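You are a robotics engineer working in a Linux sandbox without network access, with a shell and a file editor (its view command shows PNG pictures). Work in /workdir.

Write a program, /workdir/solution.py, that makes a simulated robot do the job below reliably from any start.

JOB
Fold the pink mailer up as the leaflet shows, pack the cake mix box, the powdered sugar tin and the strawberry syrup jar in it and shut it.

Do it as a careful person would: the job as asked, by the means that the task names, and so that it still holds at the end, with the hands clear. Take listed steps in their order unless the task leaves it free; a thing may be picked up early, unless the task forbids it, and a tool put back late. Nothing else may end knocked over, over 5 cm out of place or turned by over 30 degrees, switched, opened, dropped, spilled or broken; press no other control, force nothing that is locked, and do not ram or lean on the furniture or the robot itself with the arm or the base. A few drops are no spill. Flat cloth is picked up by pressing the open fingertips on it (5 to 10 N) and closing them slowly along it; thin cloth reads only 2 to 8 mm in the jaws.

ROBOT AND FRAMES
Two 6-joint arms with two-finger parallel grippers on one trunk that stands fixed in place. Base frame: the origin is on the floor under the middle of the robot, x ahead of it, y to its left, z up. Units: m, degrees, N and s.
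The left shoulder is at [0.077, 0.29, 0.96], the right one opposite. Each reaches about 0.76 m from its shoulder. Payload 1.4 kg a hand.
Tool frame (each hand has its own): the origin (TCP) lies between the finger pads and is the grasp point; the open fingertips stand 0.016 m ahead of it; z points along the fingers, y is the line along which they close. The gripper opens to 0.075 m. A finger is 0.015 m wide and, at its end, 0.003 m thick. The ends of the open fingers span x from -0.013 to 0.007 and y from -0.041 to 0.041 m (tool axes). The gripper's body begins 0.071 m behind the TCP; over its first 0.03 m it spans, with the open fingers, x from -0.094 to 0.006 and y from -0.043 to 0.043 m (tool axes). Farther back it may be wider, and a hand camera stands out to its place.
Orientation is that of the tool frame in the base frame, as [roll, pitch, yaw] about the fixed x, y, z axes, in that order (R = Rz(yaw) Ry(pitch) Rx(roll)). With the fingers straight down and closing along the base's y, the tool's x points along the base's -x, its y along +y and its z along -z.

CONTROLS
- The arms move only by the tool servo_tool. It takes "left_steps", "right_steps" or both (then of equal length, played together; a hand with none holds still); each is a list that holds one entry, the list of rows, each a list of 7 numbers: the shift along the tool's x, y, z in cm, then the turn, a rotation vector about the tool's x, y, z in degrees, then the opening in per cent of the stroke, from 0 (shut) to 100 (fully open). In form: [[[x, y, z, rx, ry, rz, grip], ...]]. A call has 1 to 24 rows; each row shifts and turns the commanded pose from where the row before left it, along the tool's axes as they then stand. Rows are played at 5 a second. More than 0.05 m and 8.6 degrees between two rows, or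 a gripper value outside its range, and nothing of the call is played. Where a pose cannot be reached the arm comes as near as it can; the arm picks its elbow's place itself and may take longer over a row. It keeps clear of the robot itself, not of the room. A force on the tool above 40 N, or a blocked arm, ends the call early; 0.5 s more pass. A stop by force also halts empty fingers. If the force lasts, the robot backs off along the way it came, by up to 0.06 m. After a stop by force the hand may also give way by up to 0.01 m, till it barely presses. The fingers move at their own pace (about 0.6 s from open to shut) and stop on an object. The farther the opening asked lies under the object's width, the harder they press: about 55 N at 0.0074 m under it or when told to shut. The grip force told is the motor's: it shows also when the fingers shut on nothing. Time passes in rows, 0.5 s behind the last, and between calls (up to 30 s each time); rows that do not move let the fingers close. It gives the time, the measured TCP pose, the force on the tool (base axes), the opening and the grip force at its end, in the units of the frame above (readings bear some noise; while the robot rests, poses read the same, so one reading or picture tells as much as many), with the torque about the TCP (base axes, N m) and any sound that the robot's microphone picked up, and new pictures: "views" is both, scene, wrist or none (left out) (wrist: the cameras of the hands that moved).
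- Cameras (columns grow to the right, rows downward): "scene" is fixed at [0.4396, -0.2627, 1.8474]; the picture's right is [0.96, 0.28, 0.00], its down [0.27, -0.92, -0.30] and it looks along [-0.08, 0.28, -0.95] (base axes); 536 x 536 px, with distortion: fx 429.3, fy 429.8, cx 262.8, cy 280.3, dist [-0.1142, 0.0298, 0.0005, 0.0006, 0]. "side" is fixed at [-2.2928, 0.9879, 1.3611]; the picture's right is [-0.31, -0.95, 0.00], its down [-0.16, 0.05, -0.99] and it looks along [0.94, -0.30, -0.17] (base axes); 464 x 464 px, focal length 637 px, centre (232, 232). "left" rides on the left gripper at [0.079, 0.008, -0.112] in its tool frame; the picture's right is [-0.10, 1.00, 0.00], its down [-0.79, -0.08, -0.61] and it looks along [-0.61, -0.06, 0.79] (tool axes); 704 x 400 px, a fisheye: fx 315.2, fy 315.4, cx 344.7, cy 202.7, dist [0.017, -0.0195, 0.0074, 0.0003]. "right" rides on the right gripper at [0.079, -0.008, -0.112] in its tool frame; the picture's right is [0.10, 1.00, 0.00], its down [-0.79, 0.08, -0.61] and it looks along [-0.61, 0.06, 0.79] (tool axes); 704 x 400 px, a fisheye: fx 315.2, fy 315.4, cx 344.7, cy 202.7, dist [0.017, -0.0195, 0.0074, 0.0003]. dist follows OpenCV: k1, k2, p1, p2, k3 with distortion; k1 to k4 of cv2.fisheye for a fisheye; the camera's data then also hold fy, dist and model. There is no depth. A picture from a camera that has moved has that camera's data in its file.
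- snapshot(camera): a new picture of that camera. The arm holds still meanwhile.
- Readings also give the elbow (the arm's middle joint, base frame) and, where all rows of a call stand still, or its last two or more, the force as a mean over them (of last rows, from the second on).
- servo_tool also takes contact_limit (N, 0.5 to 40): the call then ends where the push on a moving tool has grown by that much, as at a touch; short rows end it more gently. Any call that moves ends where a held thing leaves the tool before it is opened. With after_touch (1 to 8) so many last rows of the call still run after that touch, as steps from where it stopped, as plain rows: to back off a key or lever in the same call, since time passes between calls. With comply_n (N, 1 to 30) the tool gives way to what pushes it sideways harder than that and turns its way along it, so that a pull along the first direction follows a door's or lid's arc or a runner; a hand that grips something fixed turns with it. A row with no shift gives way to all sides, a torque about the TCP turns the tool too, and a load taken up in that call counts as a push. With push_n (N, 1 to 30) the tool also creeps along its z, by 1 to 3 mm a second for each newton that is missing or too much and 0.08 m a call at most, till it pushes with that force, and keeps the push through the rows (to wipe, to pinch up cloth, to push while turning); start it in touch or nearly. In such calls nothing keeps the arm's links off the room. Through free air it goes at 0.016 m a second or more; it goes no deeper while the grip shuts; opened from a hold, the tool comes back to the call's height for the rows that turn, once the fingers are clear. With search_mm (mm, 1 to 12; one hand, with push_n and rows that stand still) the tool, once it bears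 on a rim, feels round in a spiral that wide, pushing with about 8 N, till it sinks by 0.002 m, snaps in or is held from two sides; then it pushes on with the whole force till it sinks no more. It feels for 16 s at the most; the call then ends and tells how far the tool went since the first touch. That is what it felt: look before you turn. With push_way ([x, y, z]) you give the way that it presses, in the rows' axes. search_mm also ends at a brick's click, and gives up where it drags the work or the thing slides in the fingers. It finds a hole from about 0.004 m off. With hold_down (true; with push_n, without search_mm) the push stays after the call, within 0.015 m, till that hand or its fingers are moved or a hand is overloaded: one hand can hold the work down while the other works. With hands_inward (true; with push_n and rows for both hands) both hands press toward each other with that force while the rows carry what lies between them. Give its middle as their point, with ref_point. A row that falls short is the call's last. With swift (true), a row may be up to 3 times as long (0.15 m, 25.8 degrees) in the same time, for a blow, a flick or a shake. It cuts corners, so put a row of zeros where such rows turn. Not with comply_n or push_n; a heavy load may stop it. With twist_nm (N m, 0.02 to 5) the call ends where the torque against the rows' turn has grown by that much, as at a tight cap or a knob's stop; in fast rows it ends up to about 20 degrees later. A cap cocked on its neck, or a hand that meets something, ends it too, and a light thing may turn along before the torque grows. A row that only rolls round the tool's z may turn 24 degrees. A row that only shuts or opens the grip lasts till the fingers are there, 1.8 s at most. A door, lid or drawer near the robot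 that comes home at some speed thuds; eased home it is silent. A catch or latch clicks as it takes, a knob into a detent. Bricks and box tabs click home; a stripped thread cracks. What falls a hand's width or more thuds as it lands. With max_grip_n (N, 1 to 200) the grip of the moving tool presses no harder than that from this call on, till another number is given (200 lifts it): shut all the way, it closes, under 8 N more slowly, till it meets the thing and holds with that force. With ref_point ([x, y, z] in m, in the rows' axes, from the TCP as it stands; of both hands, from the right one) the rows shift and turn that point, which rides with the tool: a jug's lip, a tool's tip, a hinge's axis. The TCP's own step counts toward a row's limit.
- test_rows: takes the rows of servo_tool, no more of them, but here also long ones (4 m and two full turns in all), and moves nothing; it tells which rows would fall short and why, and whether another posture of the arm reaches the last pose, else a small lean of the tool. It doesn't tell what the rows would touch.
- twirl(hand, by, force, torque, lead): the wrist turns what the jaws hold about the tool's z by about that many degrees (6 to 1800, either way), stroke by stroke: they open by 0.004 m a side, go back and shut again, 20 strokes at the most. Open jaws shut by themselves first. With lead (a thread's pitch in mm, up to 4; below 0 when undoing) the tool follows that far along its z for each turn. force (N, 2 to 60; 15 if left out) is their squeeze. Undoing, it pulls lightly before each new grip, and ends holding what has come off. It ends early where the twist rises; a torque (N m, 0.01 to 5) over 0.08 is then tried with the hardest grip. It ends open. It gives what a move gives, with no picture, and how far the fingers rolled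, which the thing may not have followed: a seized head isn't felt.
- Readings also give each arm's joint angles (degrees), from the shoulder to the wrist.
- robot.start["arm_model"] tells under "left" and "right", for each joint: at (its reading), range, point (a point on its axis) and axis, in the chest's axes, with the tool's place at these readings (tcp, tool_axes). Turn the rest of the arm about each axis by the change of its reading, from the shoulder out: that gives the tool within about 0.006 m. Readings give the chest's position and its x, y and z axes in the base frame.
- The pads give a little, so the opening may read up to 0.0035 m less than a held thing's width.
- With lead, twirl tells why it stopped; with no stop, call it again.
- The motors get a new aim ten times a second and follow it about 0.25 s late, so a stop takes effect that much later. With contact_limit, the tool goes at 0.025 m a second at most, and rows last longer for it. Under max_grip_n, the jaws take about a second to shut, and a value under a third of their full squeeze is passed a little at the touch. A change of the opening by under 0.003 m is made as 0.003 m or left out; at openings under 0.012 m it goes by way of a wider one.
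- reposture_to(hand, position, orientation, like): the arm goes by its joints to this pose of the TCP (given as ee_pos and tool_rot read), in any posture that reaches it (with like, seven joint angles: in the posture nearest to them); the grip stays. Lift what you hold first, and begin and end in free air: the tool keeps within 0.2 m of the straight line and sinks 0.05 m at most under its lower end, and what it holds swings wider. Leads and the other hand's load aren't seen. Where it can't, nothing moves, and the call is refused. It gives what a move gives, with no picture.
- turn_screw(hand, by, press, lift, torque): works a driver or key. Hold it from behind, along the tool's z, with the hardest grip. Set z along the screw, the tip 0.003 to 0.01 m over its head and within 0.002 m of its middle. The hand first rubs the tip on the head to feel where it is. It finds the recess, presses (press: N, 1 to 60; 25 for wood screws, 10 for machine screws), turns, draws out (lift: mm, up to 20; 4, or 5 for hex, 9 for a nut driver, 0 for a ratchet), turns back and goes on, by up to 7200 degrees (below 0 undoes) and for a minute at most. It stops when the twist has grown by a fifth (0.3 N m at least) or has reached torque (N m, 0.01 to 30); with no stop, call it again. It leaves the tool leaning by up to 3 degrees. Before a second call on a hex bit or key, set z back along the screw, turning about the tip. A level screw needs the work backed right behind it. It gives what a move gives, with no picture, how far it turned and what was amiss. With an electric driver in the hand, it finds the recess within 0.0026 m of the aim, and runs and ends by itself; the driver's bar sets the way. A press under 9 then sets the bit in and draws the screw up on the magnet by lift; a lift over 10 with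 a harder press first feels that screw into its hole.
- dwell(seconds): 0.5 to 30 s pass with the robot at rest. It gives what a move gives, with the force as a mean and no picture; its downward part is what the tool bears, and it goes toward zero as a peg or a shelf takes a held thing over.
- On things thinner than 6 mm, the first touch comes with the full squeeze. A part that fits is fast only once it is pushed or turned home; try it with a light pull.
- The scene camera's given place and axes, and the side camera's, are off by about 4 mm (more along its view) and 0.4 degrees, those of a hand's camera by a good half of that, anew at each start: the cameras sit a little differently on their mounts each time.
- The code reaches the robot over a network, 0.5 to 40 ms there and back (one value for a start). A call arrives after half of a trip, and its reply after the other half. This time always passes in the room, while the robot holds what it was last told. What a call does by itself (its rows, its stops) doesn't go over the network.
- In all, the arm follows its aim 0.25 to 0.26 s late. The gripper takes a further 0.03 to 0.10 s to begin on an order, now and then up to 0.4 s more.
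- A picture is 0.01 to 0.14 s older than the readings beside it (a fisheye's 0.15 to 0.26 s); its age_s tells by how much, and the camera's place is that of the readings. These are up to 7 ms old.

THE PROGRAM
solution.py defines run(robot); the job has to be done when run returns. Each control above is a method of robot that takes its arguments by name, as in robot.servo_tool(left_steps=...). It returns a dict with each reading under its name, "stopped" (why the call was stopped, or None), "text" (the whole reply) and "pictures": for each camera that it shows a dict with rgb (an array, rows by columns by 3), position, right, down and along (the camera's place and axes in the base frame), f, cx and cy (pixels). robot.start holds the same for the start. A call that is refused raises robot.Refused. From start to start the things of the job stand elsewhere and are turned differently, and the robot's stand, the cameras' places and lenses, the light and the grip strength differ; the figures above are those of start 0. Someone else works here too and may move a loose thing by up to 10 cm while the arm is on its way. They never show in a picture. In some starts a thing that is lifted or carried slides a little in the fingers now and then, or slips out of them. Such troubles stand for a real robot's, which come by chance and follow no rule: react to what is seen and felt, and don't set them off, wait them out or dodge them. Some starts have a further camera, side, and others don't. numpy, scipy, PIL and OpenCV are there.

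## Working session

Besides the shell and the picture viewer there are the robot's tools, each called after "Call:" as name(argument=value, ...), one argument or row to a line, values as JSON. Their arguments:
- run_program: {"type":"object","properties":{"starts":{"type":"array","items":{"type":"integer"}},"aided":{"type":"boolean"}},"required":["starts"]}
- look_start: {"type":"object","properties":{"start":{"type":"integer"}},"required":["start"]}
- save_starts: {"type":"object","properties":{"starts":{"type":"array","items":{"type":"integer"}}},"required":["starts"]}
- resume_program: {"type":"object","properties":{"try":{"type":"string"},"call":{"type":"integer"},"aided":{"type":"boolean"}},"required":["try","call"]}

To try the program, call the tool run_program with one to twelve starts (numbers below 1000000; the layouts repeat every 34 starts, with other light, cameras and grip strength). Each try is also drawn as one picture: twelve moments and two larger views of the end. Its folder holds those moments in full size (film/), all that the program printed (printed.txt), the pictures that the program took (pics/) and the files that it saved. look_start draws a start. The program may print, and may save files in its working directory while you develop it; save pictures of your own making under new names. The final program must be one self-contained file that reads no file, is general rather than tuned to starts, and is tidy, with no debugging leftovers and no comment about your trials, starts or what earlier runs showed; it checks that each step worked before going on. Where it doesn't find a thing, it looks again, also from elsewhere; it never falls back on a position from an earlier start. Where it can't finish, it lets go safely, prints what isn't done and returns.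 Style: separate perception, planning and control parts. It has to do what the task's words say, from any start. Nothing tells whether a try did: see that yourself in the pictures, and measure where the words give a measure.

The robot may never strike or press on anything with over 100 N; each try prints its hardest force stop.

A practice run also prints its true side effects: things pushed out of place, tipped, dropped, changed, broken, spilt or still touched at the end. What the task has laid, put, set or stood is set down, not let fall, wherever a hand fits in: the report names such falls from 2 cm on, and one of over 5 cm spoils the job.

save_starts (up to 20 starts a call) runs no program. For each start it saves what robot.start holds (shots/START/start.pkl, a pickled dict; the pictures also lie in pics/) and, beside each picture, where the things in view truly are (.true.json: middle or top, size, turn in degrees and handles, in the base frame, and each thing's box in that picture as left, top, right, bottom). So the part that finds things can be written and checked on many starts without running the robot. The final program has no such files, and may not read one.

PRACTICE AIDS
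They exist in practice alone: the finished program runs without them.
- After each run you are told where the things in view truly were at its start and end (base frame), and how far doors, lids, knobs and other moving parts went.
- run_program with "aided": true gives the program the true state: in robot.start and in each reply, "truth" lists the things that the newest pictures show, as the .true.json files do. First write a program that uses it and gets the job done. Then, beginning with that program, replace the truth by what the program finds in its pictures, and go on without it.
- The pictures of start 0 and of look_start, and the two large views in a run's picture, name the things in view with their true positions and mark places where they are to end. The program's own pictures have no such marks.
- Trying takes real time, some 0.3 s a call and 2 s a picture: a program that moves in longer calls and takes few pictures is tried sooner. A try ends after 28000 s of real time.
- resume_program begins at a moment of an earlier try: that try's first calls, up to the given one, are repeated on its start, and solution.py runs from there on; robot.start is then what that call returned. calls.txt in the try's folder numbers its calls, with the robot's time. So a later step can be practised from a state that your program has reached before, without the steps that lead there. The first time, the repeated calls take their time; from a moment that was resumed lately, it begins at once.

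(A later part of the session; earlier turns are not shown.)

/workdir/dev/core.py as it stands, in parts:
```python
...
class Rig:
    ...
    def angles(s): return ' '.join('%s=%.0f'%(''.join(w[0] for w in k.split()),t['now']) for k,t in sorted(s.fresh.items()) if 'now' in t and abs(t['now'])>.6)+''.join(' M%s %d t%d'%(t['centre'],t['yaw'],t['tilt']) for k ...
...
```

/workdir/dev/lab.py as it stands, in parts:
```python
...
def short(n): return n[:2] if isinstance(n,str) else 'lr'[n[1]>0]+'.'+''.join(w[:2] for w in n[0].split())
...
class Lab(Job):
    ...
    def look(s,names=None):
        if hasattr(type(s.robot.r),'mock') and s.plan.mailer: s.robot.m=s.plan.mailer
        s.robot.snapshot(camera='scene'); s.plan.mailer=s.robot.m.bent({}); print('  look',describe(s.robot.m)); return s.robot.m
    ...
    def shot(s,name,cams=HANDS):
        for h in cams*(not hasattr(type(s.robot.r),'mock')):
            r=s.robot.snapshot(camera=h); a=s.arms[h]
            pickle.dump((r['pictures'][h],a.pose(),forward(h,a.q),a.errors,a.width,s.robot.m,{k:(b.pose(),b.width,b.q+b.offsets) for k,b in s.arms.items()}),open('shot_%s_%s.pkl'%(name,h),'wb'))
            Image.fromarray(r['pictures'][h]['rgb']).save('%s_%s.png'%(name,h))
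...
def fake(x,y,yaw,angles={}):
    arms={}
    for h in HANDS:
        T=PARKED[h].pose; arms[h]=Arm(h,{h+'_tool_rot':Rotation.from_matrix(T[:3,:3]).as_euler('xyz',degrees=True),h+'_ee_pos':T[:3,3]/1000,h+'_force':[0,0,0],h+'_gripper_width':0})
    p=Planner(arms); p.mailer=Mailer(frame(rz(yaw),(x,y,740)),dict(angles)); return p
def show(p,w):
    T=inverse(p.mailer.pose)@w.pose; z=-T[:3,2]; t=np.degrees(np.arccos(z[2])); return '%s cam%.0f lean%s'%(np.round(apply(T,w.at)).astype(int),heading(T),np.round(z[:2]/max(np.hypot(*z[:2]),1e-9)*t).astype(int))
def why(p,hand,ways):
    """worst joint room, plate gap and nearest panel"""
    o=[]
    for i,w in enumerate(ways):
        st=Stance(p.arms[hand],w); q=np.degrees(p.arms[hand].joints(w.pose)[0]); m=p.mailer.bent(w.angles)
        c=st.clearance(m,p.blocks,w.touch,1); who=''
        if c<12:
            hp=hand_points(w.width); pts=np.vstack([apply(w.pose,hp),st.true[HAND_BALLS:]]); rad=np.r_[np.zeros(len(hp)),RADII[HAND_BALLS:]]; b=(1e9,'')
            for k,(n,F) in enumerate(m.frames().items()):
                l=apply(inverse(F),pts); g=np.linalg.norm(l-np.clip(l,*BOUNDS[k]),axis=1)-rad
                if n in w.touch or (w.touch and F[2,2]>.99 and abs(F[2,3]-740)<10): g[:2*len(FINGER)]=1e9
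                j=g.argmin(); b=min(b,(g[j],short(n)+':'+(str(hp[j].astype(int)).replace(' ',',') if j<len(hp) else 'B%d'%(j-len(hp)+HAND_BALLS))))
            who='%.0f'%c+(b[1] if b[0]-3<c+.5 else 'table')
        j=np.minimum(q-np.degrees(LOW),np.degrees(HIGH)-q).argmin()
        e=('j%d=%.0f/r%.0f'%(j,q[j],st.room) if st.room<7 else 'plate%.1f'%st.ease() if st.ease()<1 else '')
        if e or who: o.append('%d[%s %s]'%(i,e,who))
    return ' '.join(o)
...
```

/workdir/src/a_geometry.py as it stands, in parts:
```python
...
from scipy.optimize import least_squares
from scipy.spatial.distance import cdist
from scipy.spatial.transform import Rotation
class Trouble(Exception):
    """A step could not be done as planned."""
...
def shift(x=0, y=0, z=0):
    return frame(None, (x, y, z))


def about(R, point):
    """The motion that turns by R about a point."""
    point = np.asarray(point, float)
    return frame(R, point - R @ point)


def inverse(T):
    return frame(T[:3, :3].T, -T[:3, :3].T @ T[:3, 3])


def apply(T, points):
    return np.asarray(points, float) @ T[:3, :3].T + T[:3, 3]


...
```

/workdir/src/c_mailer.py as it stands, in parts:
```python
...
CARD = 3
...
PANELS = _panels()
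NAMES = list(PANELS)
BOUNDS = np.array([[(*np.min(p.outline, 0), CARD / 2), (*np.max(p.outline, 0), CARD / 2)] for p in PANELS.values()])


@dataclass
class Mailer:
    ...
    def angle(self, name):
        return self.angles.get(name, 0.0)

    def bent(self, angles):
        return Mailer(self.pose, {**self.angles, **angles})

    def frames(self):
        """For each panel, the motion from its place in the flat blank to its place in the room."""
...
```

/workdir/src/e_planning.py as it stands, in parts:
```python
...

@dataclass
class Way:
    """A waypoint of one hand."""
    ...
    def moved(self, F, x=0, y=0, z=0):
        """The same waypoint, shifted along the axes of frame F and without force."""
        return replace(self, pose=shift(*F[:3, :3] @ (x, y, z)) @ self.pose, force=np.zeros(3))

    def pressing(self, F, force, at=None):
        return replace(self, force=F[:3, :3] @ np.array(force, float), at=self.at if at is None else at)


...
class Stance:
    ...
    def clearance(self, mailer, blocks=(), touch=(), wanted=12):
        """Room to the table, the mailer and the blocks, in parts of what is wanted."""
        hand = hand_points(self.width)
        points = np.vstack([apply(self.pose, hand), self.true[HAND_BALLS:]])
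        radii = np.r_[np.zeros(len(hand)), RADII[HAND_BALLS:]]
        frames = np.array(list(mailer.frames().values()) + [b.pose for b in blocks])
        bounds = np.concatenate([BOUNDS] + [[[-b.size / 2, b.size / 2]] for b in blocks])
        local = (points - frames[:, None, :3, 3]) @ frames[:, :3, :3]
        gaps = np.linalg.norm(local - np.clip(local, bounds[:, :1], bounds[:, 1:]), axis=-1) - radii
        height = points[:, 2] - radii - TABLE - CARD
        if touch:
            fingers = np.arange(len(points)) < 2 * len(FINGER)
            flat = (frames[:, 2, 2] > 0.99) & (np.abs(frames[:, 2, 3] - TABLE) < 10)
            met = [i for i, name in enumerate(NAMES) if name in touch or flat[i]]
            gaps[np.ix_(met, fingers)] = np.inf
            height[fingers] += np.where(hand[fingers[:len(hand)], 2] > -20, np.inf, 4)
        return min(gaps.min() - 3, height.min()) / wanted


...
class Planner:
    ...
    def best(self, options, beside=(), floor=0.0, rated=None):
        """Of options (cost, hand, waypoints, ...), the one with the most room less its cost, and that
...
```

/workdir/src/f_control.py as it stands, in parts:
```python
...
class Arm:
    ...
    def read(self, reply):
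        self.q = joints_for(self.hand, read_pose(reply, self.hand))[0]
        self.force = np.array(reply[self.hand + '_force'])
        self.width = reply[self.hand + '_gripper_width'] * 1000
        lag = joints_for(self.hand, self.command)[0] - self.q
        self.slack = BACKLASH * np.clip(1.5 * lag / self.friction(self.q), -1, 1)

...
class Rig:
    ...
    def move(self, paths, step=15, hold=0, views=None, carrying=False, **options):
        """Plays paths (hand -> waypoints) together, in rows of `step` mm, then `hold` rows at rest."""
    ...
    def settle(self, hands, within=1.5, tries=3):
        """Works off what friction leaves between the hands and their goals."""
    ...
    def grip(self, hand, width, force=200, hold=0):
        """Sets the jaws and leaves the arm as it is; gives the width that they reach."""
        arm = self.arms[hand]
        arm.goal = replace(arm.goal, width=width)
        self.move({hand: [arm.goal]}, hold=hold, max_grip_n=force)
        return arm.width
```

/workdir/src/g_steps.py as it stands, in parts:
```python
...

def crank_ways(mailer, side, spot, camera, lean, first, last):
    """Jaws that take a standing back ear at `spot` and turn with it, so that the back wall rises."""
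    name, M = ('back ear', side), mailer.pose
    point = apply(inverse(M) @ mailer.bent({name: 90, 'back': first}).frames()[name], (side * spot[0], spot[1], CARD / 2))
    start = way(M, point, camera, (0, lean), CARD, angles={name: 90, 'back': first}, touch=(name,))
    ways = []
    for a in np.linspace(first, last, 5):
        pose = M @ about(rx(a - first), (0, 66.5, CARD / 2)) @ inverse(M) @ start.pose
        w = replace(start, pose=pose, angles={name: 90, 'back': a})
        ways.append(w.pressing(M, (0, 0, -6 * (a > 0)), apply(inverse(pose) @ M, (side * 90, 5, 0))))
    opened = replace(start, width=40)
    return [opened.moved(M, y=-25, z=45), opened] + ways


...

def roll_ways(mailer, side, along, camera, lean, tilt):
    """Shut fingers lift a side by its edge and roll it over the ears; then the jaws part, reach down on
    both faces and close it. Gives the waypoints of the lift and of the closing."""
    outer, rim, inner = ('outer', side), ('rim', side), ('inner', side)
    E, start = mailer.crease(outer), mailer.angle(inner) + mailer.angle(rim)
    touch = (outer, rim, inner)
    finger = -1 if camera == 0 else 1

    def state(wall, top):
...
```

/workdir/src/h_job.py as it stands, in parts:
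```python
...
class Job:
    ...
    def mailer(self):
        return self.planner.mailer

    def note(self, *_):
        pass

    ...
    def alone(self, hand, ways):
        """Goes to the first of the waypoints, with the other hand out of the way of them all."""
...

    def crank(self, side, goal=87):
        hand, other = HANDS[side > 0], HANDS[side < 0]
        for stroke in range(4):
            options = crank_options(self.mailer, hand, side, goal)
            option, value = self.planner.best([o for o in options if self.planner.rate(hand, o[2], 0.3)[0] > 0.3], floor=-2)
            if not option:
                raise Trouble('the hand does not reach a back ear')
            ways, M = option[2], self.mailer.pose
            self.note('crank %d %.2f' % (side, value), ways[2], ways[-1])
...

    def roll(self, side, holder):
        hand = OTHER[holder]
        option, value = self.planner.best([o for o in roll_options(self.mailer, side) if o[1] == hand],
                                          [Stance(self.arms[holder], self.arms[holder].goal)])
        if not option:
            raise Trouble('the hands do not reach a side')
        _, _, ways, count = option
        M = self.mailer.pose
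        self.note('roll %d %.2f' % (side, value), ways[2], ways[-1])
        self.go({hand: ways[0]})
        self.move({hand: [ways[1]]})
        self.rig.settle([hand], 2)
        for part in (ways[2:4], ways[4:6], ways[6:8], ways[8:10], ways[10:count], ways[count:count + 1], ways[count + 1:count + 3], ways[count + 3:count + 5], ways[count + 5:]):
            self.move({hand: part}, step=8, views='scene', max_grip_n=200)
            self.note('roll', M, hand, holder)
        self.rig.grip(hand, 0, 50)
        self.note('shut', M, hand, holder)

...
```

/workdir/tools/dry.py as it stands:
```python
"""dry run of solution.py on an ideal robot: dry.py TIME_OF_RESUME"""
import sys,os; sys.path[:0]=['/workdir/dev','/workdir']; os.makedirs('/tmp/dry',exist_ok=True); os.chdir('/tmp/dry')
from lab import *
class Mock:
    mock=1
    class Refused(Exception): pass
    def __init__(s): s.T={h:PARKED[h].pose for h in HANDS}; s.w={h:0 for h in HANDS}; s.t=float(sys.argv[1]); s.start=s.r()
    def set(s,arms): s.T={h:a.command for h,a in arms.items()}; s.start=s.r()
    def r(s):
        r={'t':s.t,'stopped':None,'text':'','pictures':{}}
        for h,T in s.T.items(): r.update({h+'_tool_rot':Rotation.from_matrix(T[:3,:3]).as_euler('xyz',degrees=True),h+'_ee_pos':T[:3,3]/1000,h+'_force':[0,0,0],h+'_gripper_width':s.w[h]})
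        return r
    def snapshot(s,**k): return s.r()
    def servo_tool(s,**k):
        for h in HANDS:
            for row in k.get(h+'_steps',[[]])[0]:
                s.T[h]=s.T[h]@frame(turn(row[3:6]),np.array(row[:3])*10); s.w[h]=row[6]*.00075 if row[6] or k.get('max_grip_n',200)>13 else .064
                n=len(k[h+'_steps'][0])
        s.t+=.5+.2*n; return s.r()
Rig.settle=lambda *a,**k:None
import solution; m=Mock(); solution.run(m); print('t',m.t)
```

```bash
cd /workdir
ls runs/037_start16 runs/037_start16/film runs/037_start16/pics | head -80; cat runs/037_start16/log.txt | cut -c1-260 | tail -40
```

```text
runs/037_start16:
c_left.png
c_right.png
calls.txt
film
film.png
log.txt
pics
printed.txt
shot_c_left.pkl
shot_c_right.pkl
solution.py
st_311.4.pkl
st_312.4.pkl
st_313.9.pkl
st_315.2.pkl
st_316.8.pkl
st_320.5.pkl
st_322.3.pkl
st_323.2.pkl
st_325.9.pkl
st_326.6.pkl
st_327.9.pkl
st_331.9.pkl
st_333.5.pkl
st_334.4.pkl
st_337.0.pkl
st_337.7.pkl
st_338.6.pkl
st_339.3.pkl
st_340.6.pkl
st_344.6.pkl
st_346.1.pkl
st_347.1.pkl
st_349.4.pkl
st_350.3.pkl
st_351.0.pkl
st_351.8.pkl
st_352.9.pkl
st_356.9.pkl
st_358.4.pkl
st_361.5.pkl
st_362.8.pkl
st_363.6.pkl
st_365.1.pkl
st_367.9.pkl
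st_370.4.pkl
st_372.6.pkl
st_374.1.pkl
st_375.4.pkl
st_376.7.pkl
st_377.9.pkl
st_378.6.pkl
st_379.4.pkl

runs/037_start16/film:
00_224s.png
01_251s.png
02_301s.png
03_305s.png
04_323s.png
05_334s.png
06_357s.png
07_365s.png
08_370s.png
09_374s.png
10_378s.png
11_380s.png

runs/037_start16/pics:
205_scene.json
205_scene.png
206_scene.json
206_scene.png
212_scene.json
212_scene.png
215_scene.json
215_scene.png
219_scene.json
219_scene.png
resume 304.5 /st_304.4.pkl
  look M(415,126,-77.5) fr=86 l.frea=87 r.frea=92 l.baea=86 r.baea=90 l.in=20 r.in=13
crank -1 0.38 [-90   5   0] cam-90 lean[0 9] || [-90   5   0] cam-90 lean[  0 -48]
316.8 c152 gripped  L[-104.3  105.8   32.4] e[ 0.7 -0.2 -0.1] F[ 0.  -2.6 -0.1] w2.0 R[146.1  -6.7  -1.8] e[ 6.1 -6.7 -6.3] F[ 0.1 -0.9  7.2] w0.0 | M(415,126,-77.4) fr=86 l.frea=87 r.frea=92 l.baea=90 r.baea=90 l.in=20 r.in=13
320.5 c153 cranked  L[-90.4   1.8   3. ] e[-0.4 -3.2  3. ] F[ 0.1 -2.3  7.8] w2.0 R[146.4  -6.2  -1.8] e[ 6.4 -6.2 -6.3] F[-1.1 -1.   6.3] w0.0 | M(413,126,-77.0) fr=86 l.frea=87 ba=56 r.frea=92 l.baea=89 r.baea=90 l.in=20 r.in=13
  look M(418,127,-78.3) fr=86 l.frea=87 ba=18 r.frea=92 l.baea=86 r.baea=90 l.in=20 r.in=13
crank -1 0.69 [-90   5   0] cam-90 lean[0 9] || [-90   5   0] cam-90 lean[  0 -45]
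327.9 c158 gripped  L[-104.5   92.8   45.5] e[ 0.5 -1.7  2.4] F[-0.9 -3.3  0.3] w2.0 R[147.   -6.4  -1.6] e[ 6.8 -5.  -6.1] F[-0.  -0.6  6.7] w0.0 | M(418,127,-78.3) fr=86 l.frea=87 ba=18 r.frea=92 l.baea=90 r.baea=90 l.in=20 r.in=13
331.9 c159 cranked  L[-90.1   1.5   2.9] e[-0.1 -3.5  2.9] F[ 0.2 -2.3  7.7] w2.0 R[146.7  -6.1  -1.6] e[ 6.6 -4.7 -6.1] F[-0.2  0.1  6.1] w0.0 | M(418,127,-78.3) fr=86 l.frea=87 ba=72 r.frea=92 l.baea=89 r.baea=90 l.in=20 r.in=13
  look M(422,128,-79.6) fr=86 l.frea=87 ba=23 r.frea=92 l.baea=86 r.baea=90 l.in=20 r.in=13
crank -1 0.75 [-90   5   0] cam-90 lean[0 9] || [-90   5   0] cam-90 lean[  0 -42]
340.6 c166 gripped  L[-104.9   91.4   46. ] e[0.1 0.9 0.4] F[ 0.6 -1.7 -0.5] w2.0 R[147.2  -6.2  -1.5] e[ 7.1 -3.4 -6. ] F[-0.7 -0.6  6.9] w0.0 | M(422,128,-79.6) fr=86 l.frea=87 ba=23 r.frea=92 l.baea=89 r.baea=90 l.in=20 r.in=13
344.6 c167 cranked  L[-90.8   2.5   1.8] e[-0.8 -2.5  1.8] F[1.1 0.9 5.1] w2.0 R[147.2  -6.   -1.5] e[ 7.  -3.2 -6. ] F[-0.2 -0.4  5.9] w0.0 | M(420,128,-78.6) fr=86 l.frea=87 ba=74 r.frea=92 l.baea=88 r.baea=90 l.in=20 r.in=13
  look M(425,129,-79.9) fr=86 l.frea=87 ba=26 r.frea=92 l.baea=86 r.baea=90 l.in=20 r.in=13
crank -1 0.80 [-90   5   0] cam-90 lean[0 9] || [-90   5   0] cam-90 lean[  0 -42]
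352.9 c174 gripped  L[-104.6   92.7   47.9] e[0.4 4.4 1.1] F[ 0.3 -4.6 -0.2] w2.0 R[147.6  -7.   -1.6] e[ 7.  -2.4 -6.1] F[0.1 0.4 6.9] w0.0 | M(425,129,-79.9) fr=86 l.frea=87 ba=26 r.frea=92 l.baea=90 r.baea=90 l.in=20 r.in=13
356.9 c175 cranked  L[-89.3   8.    6.1] e[0.7 3.  6.1] F[-0.1 -1.8  9.1] w2.0 R[147.5  -6.8  -1.6] e[ 6.9 -2.2 -6.1] F[-0.3 -0.2  5.9] w0.0 | M(425,129,-79.9) fr=86 l.frea=87 ba=76 r.frea=92 l.baea=90 r.baea=90 l.in=20 r.in=13
  look M(425,129,-79.9) fr=86 l.frea=87 ba=77 r.frea=92 l.baea=90 r.baea=90 l.in=20 r.in=13
roll 1 1.00 [257   0   3] cam-96 lean[ 35 -18] || [100   0  25] cam-90 lean[  0 -18]
365.1 c180 roll  R[249.4   0.5  31.3] e[-1.5  0.5  3.9] F[ 0.6 -0.1 -1.1] w0.0 L[-89.1  20.8   4.6] e[0.9 0.8 4.6] F[0.8 1.6 8.4] w2.0 | M(425,129,-79.9) fr=86 l.frea=87 ba=77 r.frea=92 r.ou=6 l.baea=90 r.ri=4 r.baea=90 l.in=20 r.in=18
367.9 c181 roll  R[194.2   1.7 105.1] e[-4.2  1.7  2.5] F[ 1.3 -0.1 -1. ] w8.8 L[-89.   20.7   4.6] e[1.  0.7 4.6] F[0.8 1.7 9. ] w2.0 | M(425,129,-80.1) fr=86 l.frea=87 ba=77 r.frea=92 r.ou=34 l.baea=90 r.ri=11 r.baea=90 l.in=20 r.in=28
370.4 c182 roll  R[114.3   1.2 135.7] e[-4.7  1.2  5.5] F[ 1.1 -2.   0.3] w67.6 L[-89.   20.7   4.5] e[1.  0.7 4.5] F[0.7 1.1 9.2] w2.0 | M(423,129,-80.7) fr=86 l.frea=87 ba=77 r.frea=92 r.ou=73 l.baea=90 r.ri=8 r.baea=90 l.in=20 r.in=24
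372.6 c183 roll  R[ 63.6   0.2 116.1] e[-2.2  0.2  0.4] F[ 0.8 -2.1  2.6] w67.6 L[-89.1  20.6   4.5] e[0.9 0.6 4.5] F[2.  0.3 8.2] w2.0 | M(423,129,-80.7) fr=86 l.frea=87 ba=77 r.frea=92 r.ou=90 l.baea=90 r.ri=14 r.baea=91 l.in=20 r.in=34
374.1 c184 roll  R[51.4 -0.2 81.7] e[-2.1 -0.2 -2.5] F[ 1.3 -1.7  1.8] w68.0 L[-89.1  20.6   4.5] e[0.9 0.6 4.5] F[1.9 2.5 9. ] w2.0 | M(423,129,-80.7) fr=86 l.frea=87 ba=77 r.frea=92 r.ou=90 l.baea=90 r.ri=17 r.baea=91 l.in=20 r.in=72
375.4 c185 roll  R[56.5  0.5 63. ] e[ 1.1  0.5 -5.1] F[-0.4  0.4  2.1] w67.6 L[-89.1  20.6   4.5] e[0.9 0.6 4.5] F[-0.2  0.7  7.5] w2.0 | M(423,129,-80.7) fr=86 l.frea=87 ba=77 r.frea=92 r.ou=89 l.baea=90 r.ri=17 r.baea=90 l.in=20 r.in=96
376.7 c186 roll  R[58.3 -0.9 54.6] e[-8.  -0.9 11. ] F[-0.2 -1.7  9.7] w52.4 L[-89.7  20.5   4.4] e[0.3 0.5 4.4] F[ 1. -1.  7.] w2.0 | M(423,129,-80.7) fr=86 l.frea=87 ba=77 r.frea=92 r.ou=90 l.baea=90 r.ri=9 r.baea=94 l.in=20 r.in=111
377.9 c187 roll  R[76.7  0.5 49.3] e[-10.9   0.5  21.3] F[ 0.7 -1.3 14.7] w30.8 L[-90.3  20.3   4.2] e[-0.3  0.3  4.2] F[ 1.3 -1.6  7.1] w2.0 | M(424,129,-80.4) fr=86 l.frea=87 ba=77 r.frea=92 r.ou=90 l.baea=90 r.ri=20 r.baea=90 l.in=20 r.in=118
378.6 c188 roll  R[86.4  1.3 51.1] e[-14.    1.3  26.3] F[-1.5  0.4  8.3] w27.6 L[-90.  20.   4.] e[-0.  0.  4.] F[ 0.6 -3.6 11.3] w2.0 | M(424,129,-80.4) fr=86 l.frea=87 ba=78 r.frea=92 r.ou=90 l.baea=90 r.ri=24 r.baea=90 l.in=20 r.in=117
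379.4 c189 shut  R[86.9  1.6 51.5] e[-13.5   1.6  26.7] F[-1.3  0.5  8. ] w26.4 L[-89.3  19.8   3.9] e[ 0.7 -0.2  3.9] F[ 0.3 -3.7  9.3] w2.0 | M(424,129,-80.4) fr=86 l.frea=87 ba=78 r.frea=92 r.ou=90 l.baea=90 r.ri=26 r.baea=90 l.in=20 r.in=116
```

View /workdir/start0/pics/000_scene.png

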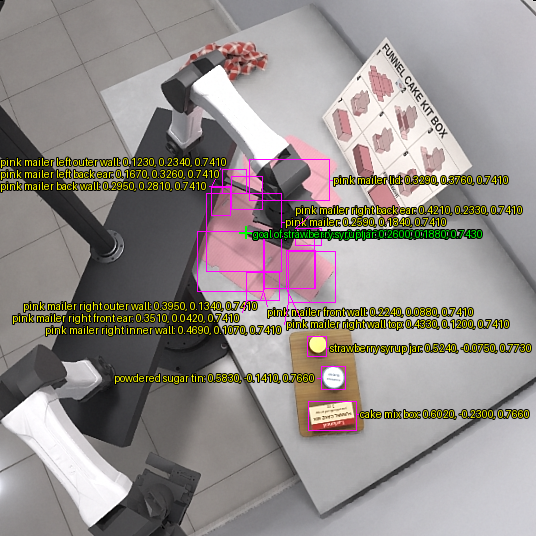

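View /workdir/runs/037_start16/film.png

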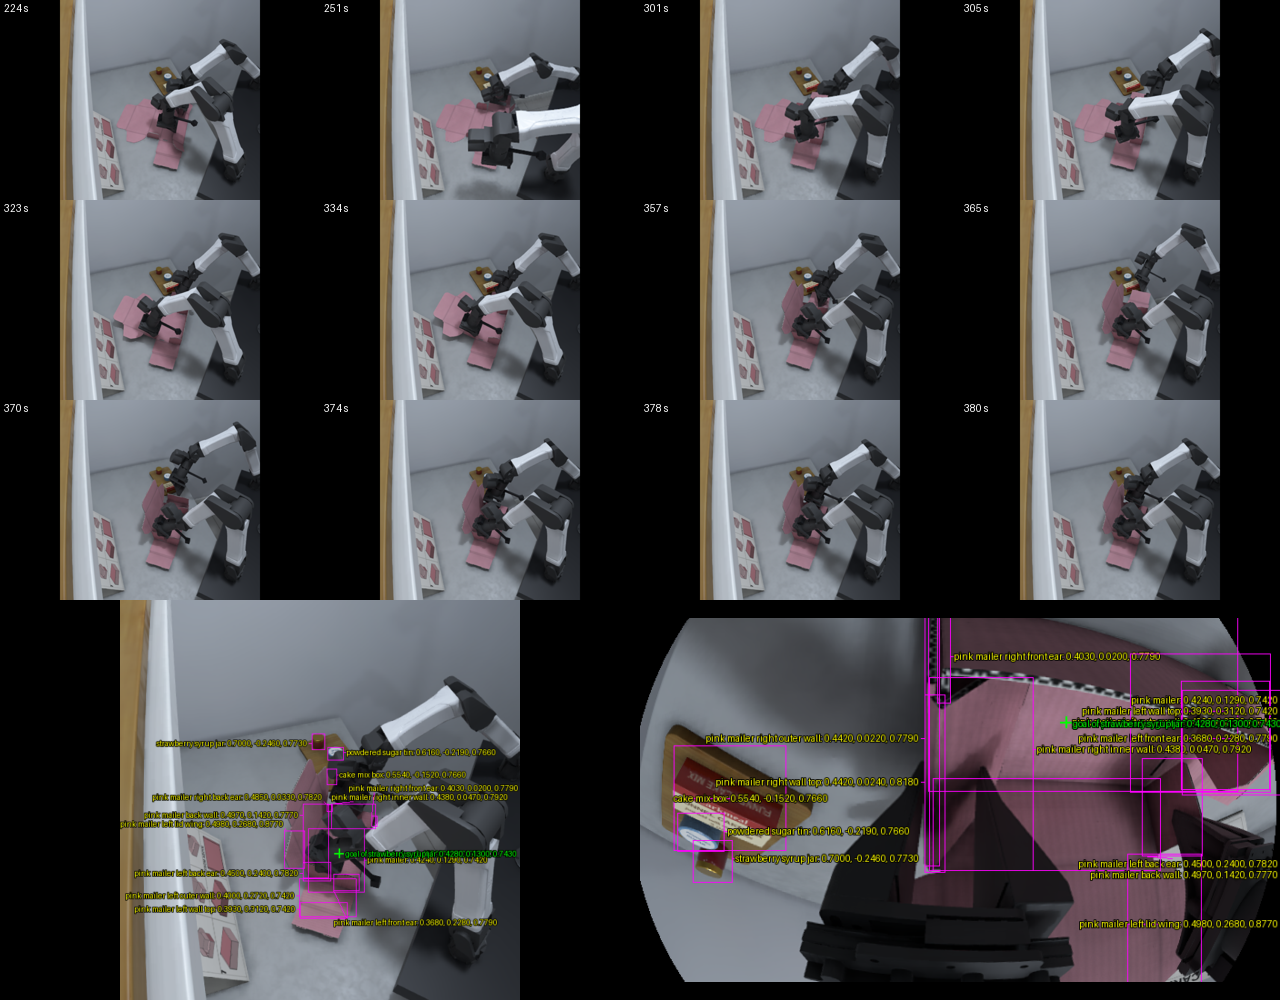

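```bash
cd /workdir; python3 - <<'E'
import re
s=open('src/g_steps.py').read()
a=s.index('def crank_ways'); b=s.index('def roll_ways')
s=s[:a]+'''def crank_ways(mailer, side, spot, leans, stop=92):
    """Jaws that take a standing back ear at `spot`. They first turn with it, so that the back wall rises,
    and then press it down to its stop while it pivots between them. `leans` are the hand's at the
    start, between the two parts and at the end. Gives the waypoints of both parts."""
    name, M, first = ('back ear', side), mailer.pose, mailer.angle('back')
    middle = first + leans[0] - leans[1]
    point = apply(inverse(M) @ mailer.bent({name: 90}).frames()[name], (side * spot[0], spot[1], CARD / 2))
    start = way(M, point, -90, (0, leans[0]), CARD, angles={name: 90, 'back': first}, touch=(name,))
    pad = np.array([-4, 0, 7])

    def turned(wall, slip=0.0):
        pose = M @ about(rx(wall - first), (0, 66.5, CARD / 2)) @ inverse(M) @ start.pose
        pose = about(M[:3, :3] @ rx(-slip) @ M[:3, :3].T, apply(pose, pad)) @ pose
        return replace(start, pose=pose, angles={name: 90, 'back': wall})

    stroke = []
    for wall in np.linspace(first, middle, 5):
        w = turned(wall)
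        stroke.append(w.pressing(M, (0, 0, -6 * (wall > first)), apply(inverse(w.pose) @ M, (side * 90, 5, 0))))
    press = [turned(middle + t * (stop - middle), t * (stop - middle + leans[2] - leans[1])).pressing(M, (0, -0.2 * n, -n), pad)
             for t, n in zip(np.linspace(0, 1, 5), (15, 14, 13, 13, 13))]
    opened = replace(start, width=40)
    return [opened.moved(M, y=-25, z=45), opened] + stroke, press


def crank_options(mailer, hand, side):
    options = []
    for lean, middle, end, spot in product(range(-6, 25, 3), (-48, -45, -42), (-36, -39, -42), [(146, 96), (146, 101)]):
        stroke, press = crank_ways(mailer, side, spot, (lean, middle, end))
        options.append((0.03 * max(60 - lean + middle, 0) + 0.01 * (spot[1] - 96), hand, stroke + press, len(stroke)))
    return options


'''+s[b:]
open('src/g_steps.py','w').write(s)
s=open('src/h_job.py').read()
a=s.index('    def crank(');b=s.index('    def roll(')
s=s[:a]+'''    def crank(self, side, squeeze=14):
        hand = HANDS[side > 0]
        option, value = self.planner.best(crank_options(self.mailer, hand, side), floor=-1)
        if not option:
            raise Trouble('the hand does not reach a back ear')
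        _, _, ways, count = option
        M, arm = self.mailer.pose, self.arms[hand]
        self.note('crank %d %.2f' % (side, value), ways[2], ways[count - 1], ways[-1])
        self.alone(hand, ways)
        self.move({hand: [ways[1]]})
        self.rig.settle([hand], 2)
        self.rig.grip(hand, 0, hold=1)
        self.note('gripped', M, hand)
        shut = [replace(w, width=0) for w in ways]
        self.move({hand: shut[2:count]}, step=14, views='scene')
        self.note('cranked', M, hand)
        self.move({hand: [shut[count]]}, views='scene')
        self.note('pressed', M, hand)
        self.rig.grip(hand, 0, squeeze, hold=2)
        for w in shut[count + 1:]:
            self.move({hand: [w]}, step=8, views='scene')
            self.note('pin %.1f' % self.rig.reply[hand + '_grip_force'], M, hand)
        self.move({hand: [shut[-1]]}, hold=3, views='scene')
        self.note('stop', M, hand)
        self.rig.grip(hand, 0, hold=2)
        self.mailer.angles.update(ways[-1].angles)
        return hand

'''+s[b:]
open('src/h_job.py','w').write(s)
E
cat > /tmp/t.py <<'E'
import sys; sys.path.insert(0,'/workdir/dev')
from lab import *
A={'front':87,**{(n,s):88 for n in('front ear','back ear') for s in SIDES},('inner',1):15,('inner',-1):15}
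for pose in [(415,126,-77.5),(380,130,-75),(350,130,-70),(380,100,-90),(400,60,-60)]:
    p=fake(*pose,A); t=time.time(); O=crank_options(p.mailer,'left',-1); o,v=p.best(O,floor=-3)
    print(pose,'%.2f'%v,'%.1fs'%(time.time()-t),[show(p,w) for w in (o[2][2],o[2][6],o[2][-1])],why(p,'left',o[2]))
E
python3 /tmp/t.py
```

```text
(415, 126, -77.5) -0.24 1.7s ['[-90   5   0] cam-90 lean[ 0 12]', '[-90   5   0] cam-90 lean[  0 -48]', '[-105   16   32] cam-90 lean[  0 -36]'] 1[j3=82/r6 ] 2[j3=82/r6 ] 6[ 8l.frea:[,,3,,,1,-38]] 7[ 8l.frea:[,,3,,,1,-38]] 8[ 1l.frea:[,,3,,,1,-38]] 9[ -2l.frea:[,,3,,,1,-38]] 10[ -3l.frea:[,,3,,,1,-38]] 11[ -3l.frea:[,,3,,,1,-48]]
(380, 130, -75) -0.55 0.9s ['[-90   5   0] cam-90 lean[ 0 21]', '[-90   5   0] cam-90 lean[  0 -42]', '[-105   16   33] cam-90 lean[  0 -36]'] 0[j3=84/r4 ] 1[j3=85/r3 ] 2[j3=85/r3 ] 6[ 10l.frea:[,,3,,,1,-38]] 7[plate-0.5 10l.frea:[,,3,,,1,-38]] 8[plate-0.4 4l.frea:[,,3,,,1,-38]] 9[plate-0.3 -2l.frea:[,,3,,,1,-38]] 10[plate-0.5 -2l.frea:[,,3,,,1,-38]] 11[plate-0.6 -3l.frea:[,,3,,,1,-48]]
(350, 130, -70) -2.70 0.8s ['[-90   5   0] cam-90 lean[ 0 21]', '[-90   5   0] cam-90 lean[  0 -42]', '[-105   16   33] cam-90 lean[  0 -36]'] 6[plate0.8 10l.frea:[,,3,,,1,-38]] 7[plate-2.6 10l.frea:[,,3,,,1,-38]] 8[plate-2.6 4l.frea:[,,3,,,1,-38]] 9[plate-2.5 -2l.frea:[,,3,,,1,-38]] 10[plate-2.6 -2l.frea:[,,3,,,1,-38]] 11[plate-2.7 -3l.frea:[,,3,,,1,-48]]
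(380, 100, -90) -0.24 1.2s ['[-90   5   0] cam-90 lean[ 0 12]', '[-90   5   0] cam-90 lean[  0 -48]', '[-105   16   32] cam-90 lean[  0 -36]'] 1[j3=82/r6 ] 2[j3=82/r6 ] 6[ 8l.frea:[,,3,,,1,-38]] 7[plate0.3 8l.frea:[,,3,,,1,-38]] 8[plate0.5 1l.frea:[,,3,,,1,-38]] 9[plate0.8 -2l.frea:[,,3,,,1,-38]] 10[plate0.7 -3l.frea:[,,3,,,1,-38]] 11[plate0.8 -3l.frea:[,,3,,,1,-48]]
(400, 60, -60) -0.23 2.4s ['[-90   5   0] cam-90 lean[ 0 24]', '[-90   5   0] cam-90 lean[  0 -48]', '[-105   17   34] cam-90 lean[  0 -36]'] 6[ -2l.frea:[,,3,,,1,-38]] 7[plate0.6 -2l.frea:[,,3,,,1,-38]] 8[plate0.8 -2l.frea:[,,3,,,1,-38]] 9[ -2l.frea:[,,3,,,1,-38]] 10[ -3l.frea:[,,3,,,1,-38]] 11[ -3l.frea:[,,3,,,1,-48]]
```

```bash
cd /workdir; python3 - <<'E'
s=open('src/c_mailer.py').read()
a=s.index('BOUNDS = '); b=s.index('@dataclass\nclass Mailer')
s=s[:a]+'''

def edge_lines(outline, count=12):
    """Lines (a, b, c) round an outline's hull; a x + b y + c is how far a point lies outside of each."""
    lines = ConvexHull(outline).equations
    return np.resize(lines, (count, 3))


EDGES = np.array([edge_lines(p.outline) for p in PANELS.values()])


'''+s[b:]
s=s.replace("NAMES = list(PANELS)\n\n\n\n","NAMES = list(PANELS)\n\n\n")
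open('src/c_mailer.py','w').write(s)
s=open('src/a_geometry.py').read()
s=s.replace("from scipy.spatial.distance","from scipy.spatial import ConvexHull\nfrom scipy.spatial.distance")
open('src/a_geometry.py','w').write(s)
s=open('src/e_planning.py').read()
old=s[s.index("        bounds = np.concatenate([BOUNDS]"):s.index("        height = points[:, 2]")]
s=s.replace(old,'''        edges = np.concatenate([EDGES] + [[edge_lines(b.size[:2] / 2 * [(1, 1), (1, -1), (-1, -1), (-1, 1)])] for b in blocks])
        middle, half = np.array([(CARD / 2, 0)] * len(EDGES) + [(0, b.size[2] / 2) for b in blocks]).T[:, :, None]
        local = (points - frames[:, None, :3, 3]) @ frames[:, :3, :3]
        beside = (local[..., :2] @ edges[..., :2].transpose(0, 2, 1) + edges[:, None, :, 2]).max(-1)
        gaps = np.hypot(beside.clip(0), (np.abs(local[..., 2] - middle) - half).clip(0)) - radii
''')
open('src/e_planning.py','w').write(s)
s=open('dev/lab.py').read()
s=s.replace("g=np.linalg.norm(l-np.clip(l,*BOUNDS[k]),axis=1)-rad","g=np.hypot((l[:,:2]@EDGES[k][:,:2].T+EDGES[k][:,2]).max(1).clip(0),l[:,2]-1.5)-rad")
s=s.replace("str(hp[j].astype(int)).replace(' ',',')","str(hp[j].astype(int).tolist()).replace(' ','')")
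open('dev/lab.py','w').write(s)
s=open('src/g_steps.py').read()
s=s.replace("[(146, 96), (146, 101)]):","[(146, 96), (146, 102), (142, 102)]):")
open('src/g_steps.py','w').write(s)
E
python3 - <<'E'
import sys; sys.path.insert(0,'/workdir/dev')
from lab import *
print({short(k):len(ConvexHull(p.outline).equations) for k,p in PANELS.items()})
E
python3 /tmp/t.py
```

```text
{'ba': 4, 'fr': 4, 'li': 4, 'fl': 8, 'r.frea': 6, 'r.baea': 6, 'r.ou': 4, 'r.ri': 4, 'r.in': 6, 'r.wi': 7, 'l.frea': 6, 'l.baea': 6, 'l.ou': 4, 'l.ri': 4, 'l.in': 6, 'l.wi': 7}
(415, 126, -77.5) -0.03 3.9s ['[-90   5   0] cam-90 lean[ 0 12]', '[-90   5   0] cam-90 lean[  0 -48]', '[-105   20   38] cam-90 lean[  0 -36]'] 0[j3=82/r6 ] 1[j3=84/r4 ] 2[j3=84/r4 ] 10[ 7l.frea:[3,1,-28]] 11[ 0l.frea:[3,1,-28]]
(380, 130, -75) -0.36 1.2s ['[-90   5   0] cam-90 lean[ 0 21]', '[-90   5   0] cam-90 lean[  0 -42]', '[-105   20   40] cam-90 lean[  0 -36]'] 0[j3=85/r3 ] 1[j3=86/r2 ] 2[j3=86/r2 ] 7[plate-0.1 ] 8[plate-0.1 ] 9[plate0.0 ] 10[plate-0.2 8l.frea:[3,1,-28]] 11[plate-0.3 2l.frea:[3,1,-28]]
(350, 130, -70) -2.52 1.2s ['[-90   5   0] cam-90 lean[ 0 24]', '[-90   5   0] cam-90 lean[  0 -42]', '[-105   20   40] cam-90 lean[  0 -36]'] 7[plate-2.4 ] 8[plate-2.3 ] 9[plate-2.2 ] 10[plate-2.4 8l.frea:[3,1,-28]] 11[plate-2.5 2l.frea:[3,1,-28]]
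(380, 100, -90) -0.03 2.2s ['[-90   5   0] cam-90 lean[ 0 12]', '[-90   5   0] cam-90 lean[  0 -48]', '[-105   20   38] cam-90 lean[  0 -36]'] 0[j3=82/r6 ] 1[j3=84/r4 ] 2[j3=84/r4 ] 7[plate0.8 ] 8[plate0.9 ] 10[ 7l.frea:[3,1,-28]] 11[ 0l.frea:[3,1,-28]]
(400, 60, -60) 0.13 5.0s ['[-90   5   0] cam-90 lean[ 0 24]', '[-90   5   0] cam-90 lean[  0 -48]', '[-105   20   40] cam-90 lean[  0 -36]'] 7[plate0.9 ] 8[ 11l.frea:[3,1,-28]] 9[ 9l.frea:[3,1,-28]] 10[ 5l.frea:[3,1,-28]] 11[ 2l.frea:[3,1,-28]]
```

```bash
cd /workdir; python3 - <<'E'
s=open('src/g_steps.py').read()
s=s.replace("(-36, -39, -42), [(146, 96), (146, 102), (142, 102)]):","(-35,), [(146, 101)]):")
s=s.replace("""'back': first}, touch=(name,))
    pad""","""'back': first}, touch=(name, ('front ear', side)))
    pad""")
open('src/g_steps.py','w').write(s)
E
python3 /tmp/t.py
cat > solution.py <<'E'
import sys; sys.path.insert(0,'/workdir/dev')
from lab import *
@guarded
def run(robot):
    j=Lab(robot,'036')
    h=j.crank(-1); j.look(); j.shot('c')
E
python3 tools/dry.py 304.5 | tail -5
```

```text
(415, 126, -77.5) 0.60 0.2s ['[-90   5   0] cam-90 lean[0 9]', '[-90   5   0] cam-90 lean[  0 -48]', '[-105   16   37] cam-90 lean[  0 -35]'] 11[ 9l.wi:[-94,0,-62]]
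(380, 130, -75) -0.47 0.2s ['[-90   5   0] cam-90 lean[ 0 21]', '[-90   5   0] cam-90 lean[  0 -42]', '[-105   16   38] cam-90 lean[  0 -35]'] 0[j3=86/r2 ] 1[j3=86/r2 ] 2[j3=86/r2 ] 7[plate-0.4 ] 8[plate-0.3 ] 9[plate-0.2 ] 10[plate-0.3 ] 11[plate-0.4 8li:[-94,-55,-62]]
(350, 130, -70) -2.64 0.2s ['[-90   5   0] cam-90 lean[ 0 21]', '[-90   5   0] cam-90 lean[  0 -42]', '[-105   16   38] cam-90 lean[  0 -35]'] 6[plate0.9 ] 7[plate-2.5 ] 8[plate-2.4 ] 9[plate-2.3 ] 10[plate-2.5 ] 11[plate-2.6 8li:[-94,-27,-62]]
(380, 100, -90) 0.54 0.2s ['[-90   5   0] cam-90 lean[0 9]', '[-90   5   0] cam-90 lean[  0 -48]', '[-105   16   37] cam-90 lean[  0 -35]'] 7[plate0.7 ] 8[plate0.8 ] 9[plate1.0 ] 10[plate0.9 ] 11[plate0.9 9l.wi:[-94,0,-62]]
(400, 60, -60) 0.67 0.5s ['[-90   5   0] cam-90 lean[ 0 12]', '[-90   5   0] cam-90 lean[  0 -48]', '[-105   16   37] cam-90 lean[  0 -35]'] 11[ 9li:[-94,-55,-62]]
    self.note('pin %.1f' % self.rig.reply[hand + '_grip_force'], M, hand)
                           ~~~~~~~~~~~~~~^^^^^^^^^^^^^^^^^^^^^^
KeyError: 'left_grip_force'

t 318.0
```

Call:
resume_program(
  try="036_start16",
  call=164,
  aided=true,
)

```text
start 16: the program ran to its end; ended at 327 s after 19 calls; force stops 0; side effects: kit box left back ear is still touched; picture: runs/038_start16/film.png
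truly, at the start (base frame, m): pink mailer middle [0.349, 0.125, 0.741], turned -63.0 degrees; cake mix box middle [0.541, -0.138, 0.766], turned 56.0 degrees; pink mailer inside top [0.353, 0.127, 0.743], turned -63.0 degrees; powdered sugar tin middle [0.604, -0.204, 0.766], turned 41.0 degrees; strawberry syrup jar middle [0.688, -0.231, 0.773], turned 53.0 degrees; pink mailer front wall middle [0.258, 0.078, 0.741], turned to 0.0 degrees (shut 90.0, open 0.0); pink mailer left outer wall middle [0.283, 0.254, 0.741], turned to 0.0 degrees (shut 90.0, open 0.0); pink mailer left front ear middle [0.197, 0.199, 0.741], turned to -0.0 degrees (shut 90.0, open 0.0); pink mailer back wall middle [0.441, 0.172, 0.741], turned to -0.0 degrees (shut 90.0, open 0.0); pink mailer right front ear middle [0.321, -0.042, 0.741], turned to -0.0 degrees (shut 90.0, open 0.0); pink mailer right outer wall middle [0.416, -0.004, 0.741], turned to 0.0 degrees (shut 90.0, open 0.0); pink mailer left wall top middle [0.265, 0.289, 0.741], turned to 0.0 degrees (shut 90.0, open 0.0); pink mailer left back ear middle [0.378, 0.292, 0.741], turned to 0.0 degrees (shut 90.0, open 0.0); pink mailer right wall top middle [0.434, -0.039, 0.741], turned to 0.0 degrees (shut 90.0, open 0.0); pink mailer right back ear middle [0.502, 0.052, 0.741], turned to 0.0 degrees (shut 90.0, open 0.0); pink mailer left inner wall middle [0.247, 0.324, 0.741], turned to 0.0 degrees (shut 90.0, open 0.0)
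truly, at the end (base frame, m): pink mailer middle [0.401, 0.128, 0.742], turned -79.0 degrees; cake mix box middle [0.554, -0.152, 0.766], turned 55.0 degrees; pink mailer inside top [0.405, 0.129, 0.743], turned -79.0 degrees; powdered sugar tin middle [0.616, -0.219, 0.766], turned 40.0 degrees; strawberry syrup jar middle [0.7, -0.246, 0.773], turned 52.0 degrees; pink mailer left back ear middle [0.429, 0.24, 0.784], turned to 91.8 degrees (shut 90.0, open 0.0); pink mailer left front ear middle [0.343, 0.225, 0.779], turned to 87.2 degrees (shut 90.0, open 0.0); pink mailer left outer wall middle [0.373, 0.271, 0.742], turned to 0.0 degrees (shut 90.0, open 0.0); pink mailer left wall top middle [0.366, 0.31, 0.742], turned to -0.3 degrees (shut 90.0, open 0.0); pink mailer back wall middle [0.478, 0.143, 0.776], turned to 71.7 degrees (shut 90.0, open 0.0); pink mailer left lid wing middle [0.486, 0.272, 0.873], turned to 0.1 degrees (shut 90.0, open 0.0); pink mailer left inner wall middle [0.359, 0.346, 0.754], turned to 20.1 degrees (shut 90.0, open 0.0); pink mailer front wall middle [0.334, 0.115, 0.778], turned to 86.0 degrees (shut 90.0, open 0.0); pink mailer lid middle [0.509, 0.15, 0.872], turned to -0.3 degrees (shut 90.0, open 0.0); pink mailer right back ear middle [0.47, 0.035, 0.784], turned to 89.9 degrees (shut 90.0, open 0.0); pink mailer right front ear middle [0.383, 0.019, 0.779], turned to 91.8 degrees (shut 90.0, open 0.0)
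truly, parts that move: pink mailer front wall turns from 90 (shut) to 0 (open) degrees: 0 at the start, 0 to 86 on the way, 86 at the end; pink mailer left outer wall turns from 90 (shut) to 0 (open) degrees: 0 at the start, 0 to 0.1 on the way, 0 at the end; pink mailer left front ear turns from 90 (shut) to 0 (open) degrees: -0 at the start, -0 to 87.3 on the way, 87.2 at the end; pink mailer back wall turns from 90 (shut) to 0 (open) degrees: -0 at the start, -0 to 71.7 on the way, 71.7 at the end; pink mailer right front ear turns from 90 (shut) to 0 (open) degrees: -0 at the start, -0 to 91.9 on the way, 91.8 at the end; pink mailer right outer wall turns from 90 (shut) to 0 (open) degrees: 0 at the start, 0 to 0.1 on the way, 0.1 at the end; pink mailer left wall top turns from 90 (shut) to 0 (open) degrees: 0 at the start, -0.3 to 0 on the way, -0.3 at the end; pink mailer left back ear turns from 90 (shut) to 0 (open) degrees: 0 at the start, 0 to 92.5 on the way, 91.8 at the end
```

```bash
/workdir/tools/log
```

```text
resume 304.5 /st_304.4.pkl
  look M(415,126,-77.5) fr=86 l.frea=87 r.frea=92 l.baea=86 r.baea=90 l.in=20 r.in=13
crank -1 0.65 [-90   5   0] cam-90 lean[ 0 12] || [-90   5   0] cam-90 lean[  0 -48] || [-105   16   37] cam-90 lean[  0 -35]
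314.5 c153 gripped  L[-103.4  104.6   40.6] e[ 1.6  3.6 -1.9] F[-2.  -1.3  1.7] w2.0 | M(414,125,-77.6) fr=86 l.frea=87 r.frea=92 l.baea=90 r.baea=90 l.in=20 r.in=13
318.1 c154 cranked  L[-93.5  -3.    5.4] e[-3.5 -8.   5.4] F[-1.4 -3.1 10.2] w2.0 | M(400,128,-78.7) fr=86 l.frea=87 ba=57 r.frea=92 l.baea=90 r.baea=90 l.in=20 r.in=13
319.4 c155 pressed  L[-108.9   32.5   59. ] e[-3.9 -9.7  0.3] F[-0.8 -2.7 20.7] w2.0 | M(401,128,-78.9) fr=86 l.frea=87 ba=58 r.frea=92 l.baea=90 r.baea=90 l.in=20 r.in=13
321.5 c157 pin 14.4  L[-106.6   35.4   60.4] e[-1.6  0.9  5.7] F[-1.5  1.1 14.3] w2.8 | M(401,128,-79.2) fr=86 l.frea=87 ba=57 r.frea=92 l.baea=92 r.baea=90 l.in=20 r.in=13
322.5 c158 pin 14.8  L[-106.9   35.7   60.5] e[-1.9  8.3 10.8] F[-1.6  1.2 12.7] w2.8 | M(401,128,-79.2) fr=86 l.frea=87 ba=56 r.frea=92 l.baea=92 r.baea=90 l.in=20 r.in=13
323.4 c159 pin 15.8  L[-105.4   36.    59.3] e[-0.4 15.  15.5] F[-0.9 -1.9 19.6] w2.8 | M(401,128,-79.2) fr=86 l.frea=87 ba=56 r.frea=92 l.baea=92 r.baea=90 l.in=20 r.in=13
324.4 c160 pin 16.3  L[-105.6   35.8   55.9] e[-0.6 20.1 18.8] F[-1.1 -0.8 20.6] w3.2 | M(401,128,-79.2) fr=86 l.frea=87 ba=56 r.frea=92 l.baea=92 r.baea=90 l.in=20 r.in=13
325.7 c161 stop  L[-106.1   27.9   49.6] e[-1.1 12.3 12.5] F[-0.4 -2.  19.7] w3.2 | M(401,128,-79.2) fr=86 l.frea=87 ba=64 r.frea=92 l.baea=92 r.baea=90 l.in=20 r.in=13
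  look M(401,128,-79.2) fr=86 l.frea=87 ba=72 r.frea=92 l.baea=92 r.baea=90 l.in=20 r.in=13
```

```bash
cd /workdir; python3 - <<'E'
s=open('src/g_steps.py').read()
s=s.replace("(-35,), [(146, 101)]):","(-33,), [(150, 99)]):")
s=s.replace("""    press = [turned(middle + t * (stop - middle), t * (stop - middle + leans[2] - leans[1])).pressing(M, (0, -0.2 * n, -n), pad)
             for t, n in zip(np.linspace(0, 1, 5), (15, 14, 13, 13, 13))]
""","""    press = [turned(middle + t * (stop - middle), t * (stop - middle) + back * (leans[2] - leans[1])).pressing(M, (0, -0.2 * n, -n), pad)
             for t, back, n in zip(np.linspace(0, 1, 5), (0, 0, 0.2, 0.6, 1), (12, 12, 11, 11, 11))]
""")
s=s.replace("pad = np.array([-4, 0, 7])","pad = np.array([-4, 0, 8])")
open('src/g_steps.py','w').write(s)
s=open('src/h_job.py').read()
s=s.replace("squeeze=14):\n        hand = HANDS[side","squeeze=9):\n        hand = HANDS[side")
s=s.replace("""        self.move({hand: [shut[count]]}, views='scene')
""","""        drift = shift(*(apply(arm.pose(), tip()) - apply(arm.goal.pose, tip()))[:2])
        self.mailer.pose = M = drift @ M
        shut = [replace(w, pose=drift @ w.pose) for w in shut]
        self.move({hand: [shut[count].pressing(M, (0, -1, -6))]}, views='scene')
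""").replace("self.move({hand: [w]}, step=8, views='scene')\n            self.note('pin %.1f' % self.rig.reply[hand + '_grip_force'], M, hand)","self.move({hand: [w]}, step=5, hold=2, views='scene')\n            self.note('pin', M, hand)")
open('src/h_job.py','w').write(s)
E
python3 /tmp/t.py | head -1; python3 tools/dry.py 304.5 | tail -3
```

```text
(415, 126, -77.5) 0.60 0.2s ['[-90   5   0] cam-90 lean[0 9]', '[-90   5   0] cam-90 lean[  0 -48]', '[-105   13   34] cam-90 lean[  0 -33]'] 11[ 9l.wi:[-94,0,-62]]
crank -1 0.68 [-90   5   0] cam-90 lean[ 0 12] || [-90   5   0] cam-90 lean[  0 -48] || [-105   13   35] cam-90 lean[  0 -33]
  look M(387,133,-77.5) fr=86 l.frea=87 ba=92 r.frea=92 l.baea=90 r.baea=90 l.in=20 r.in=13
t 325.9
```

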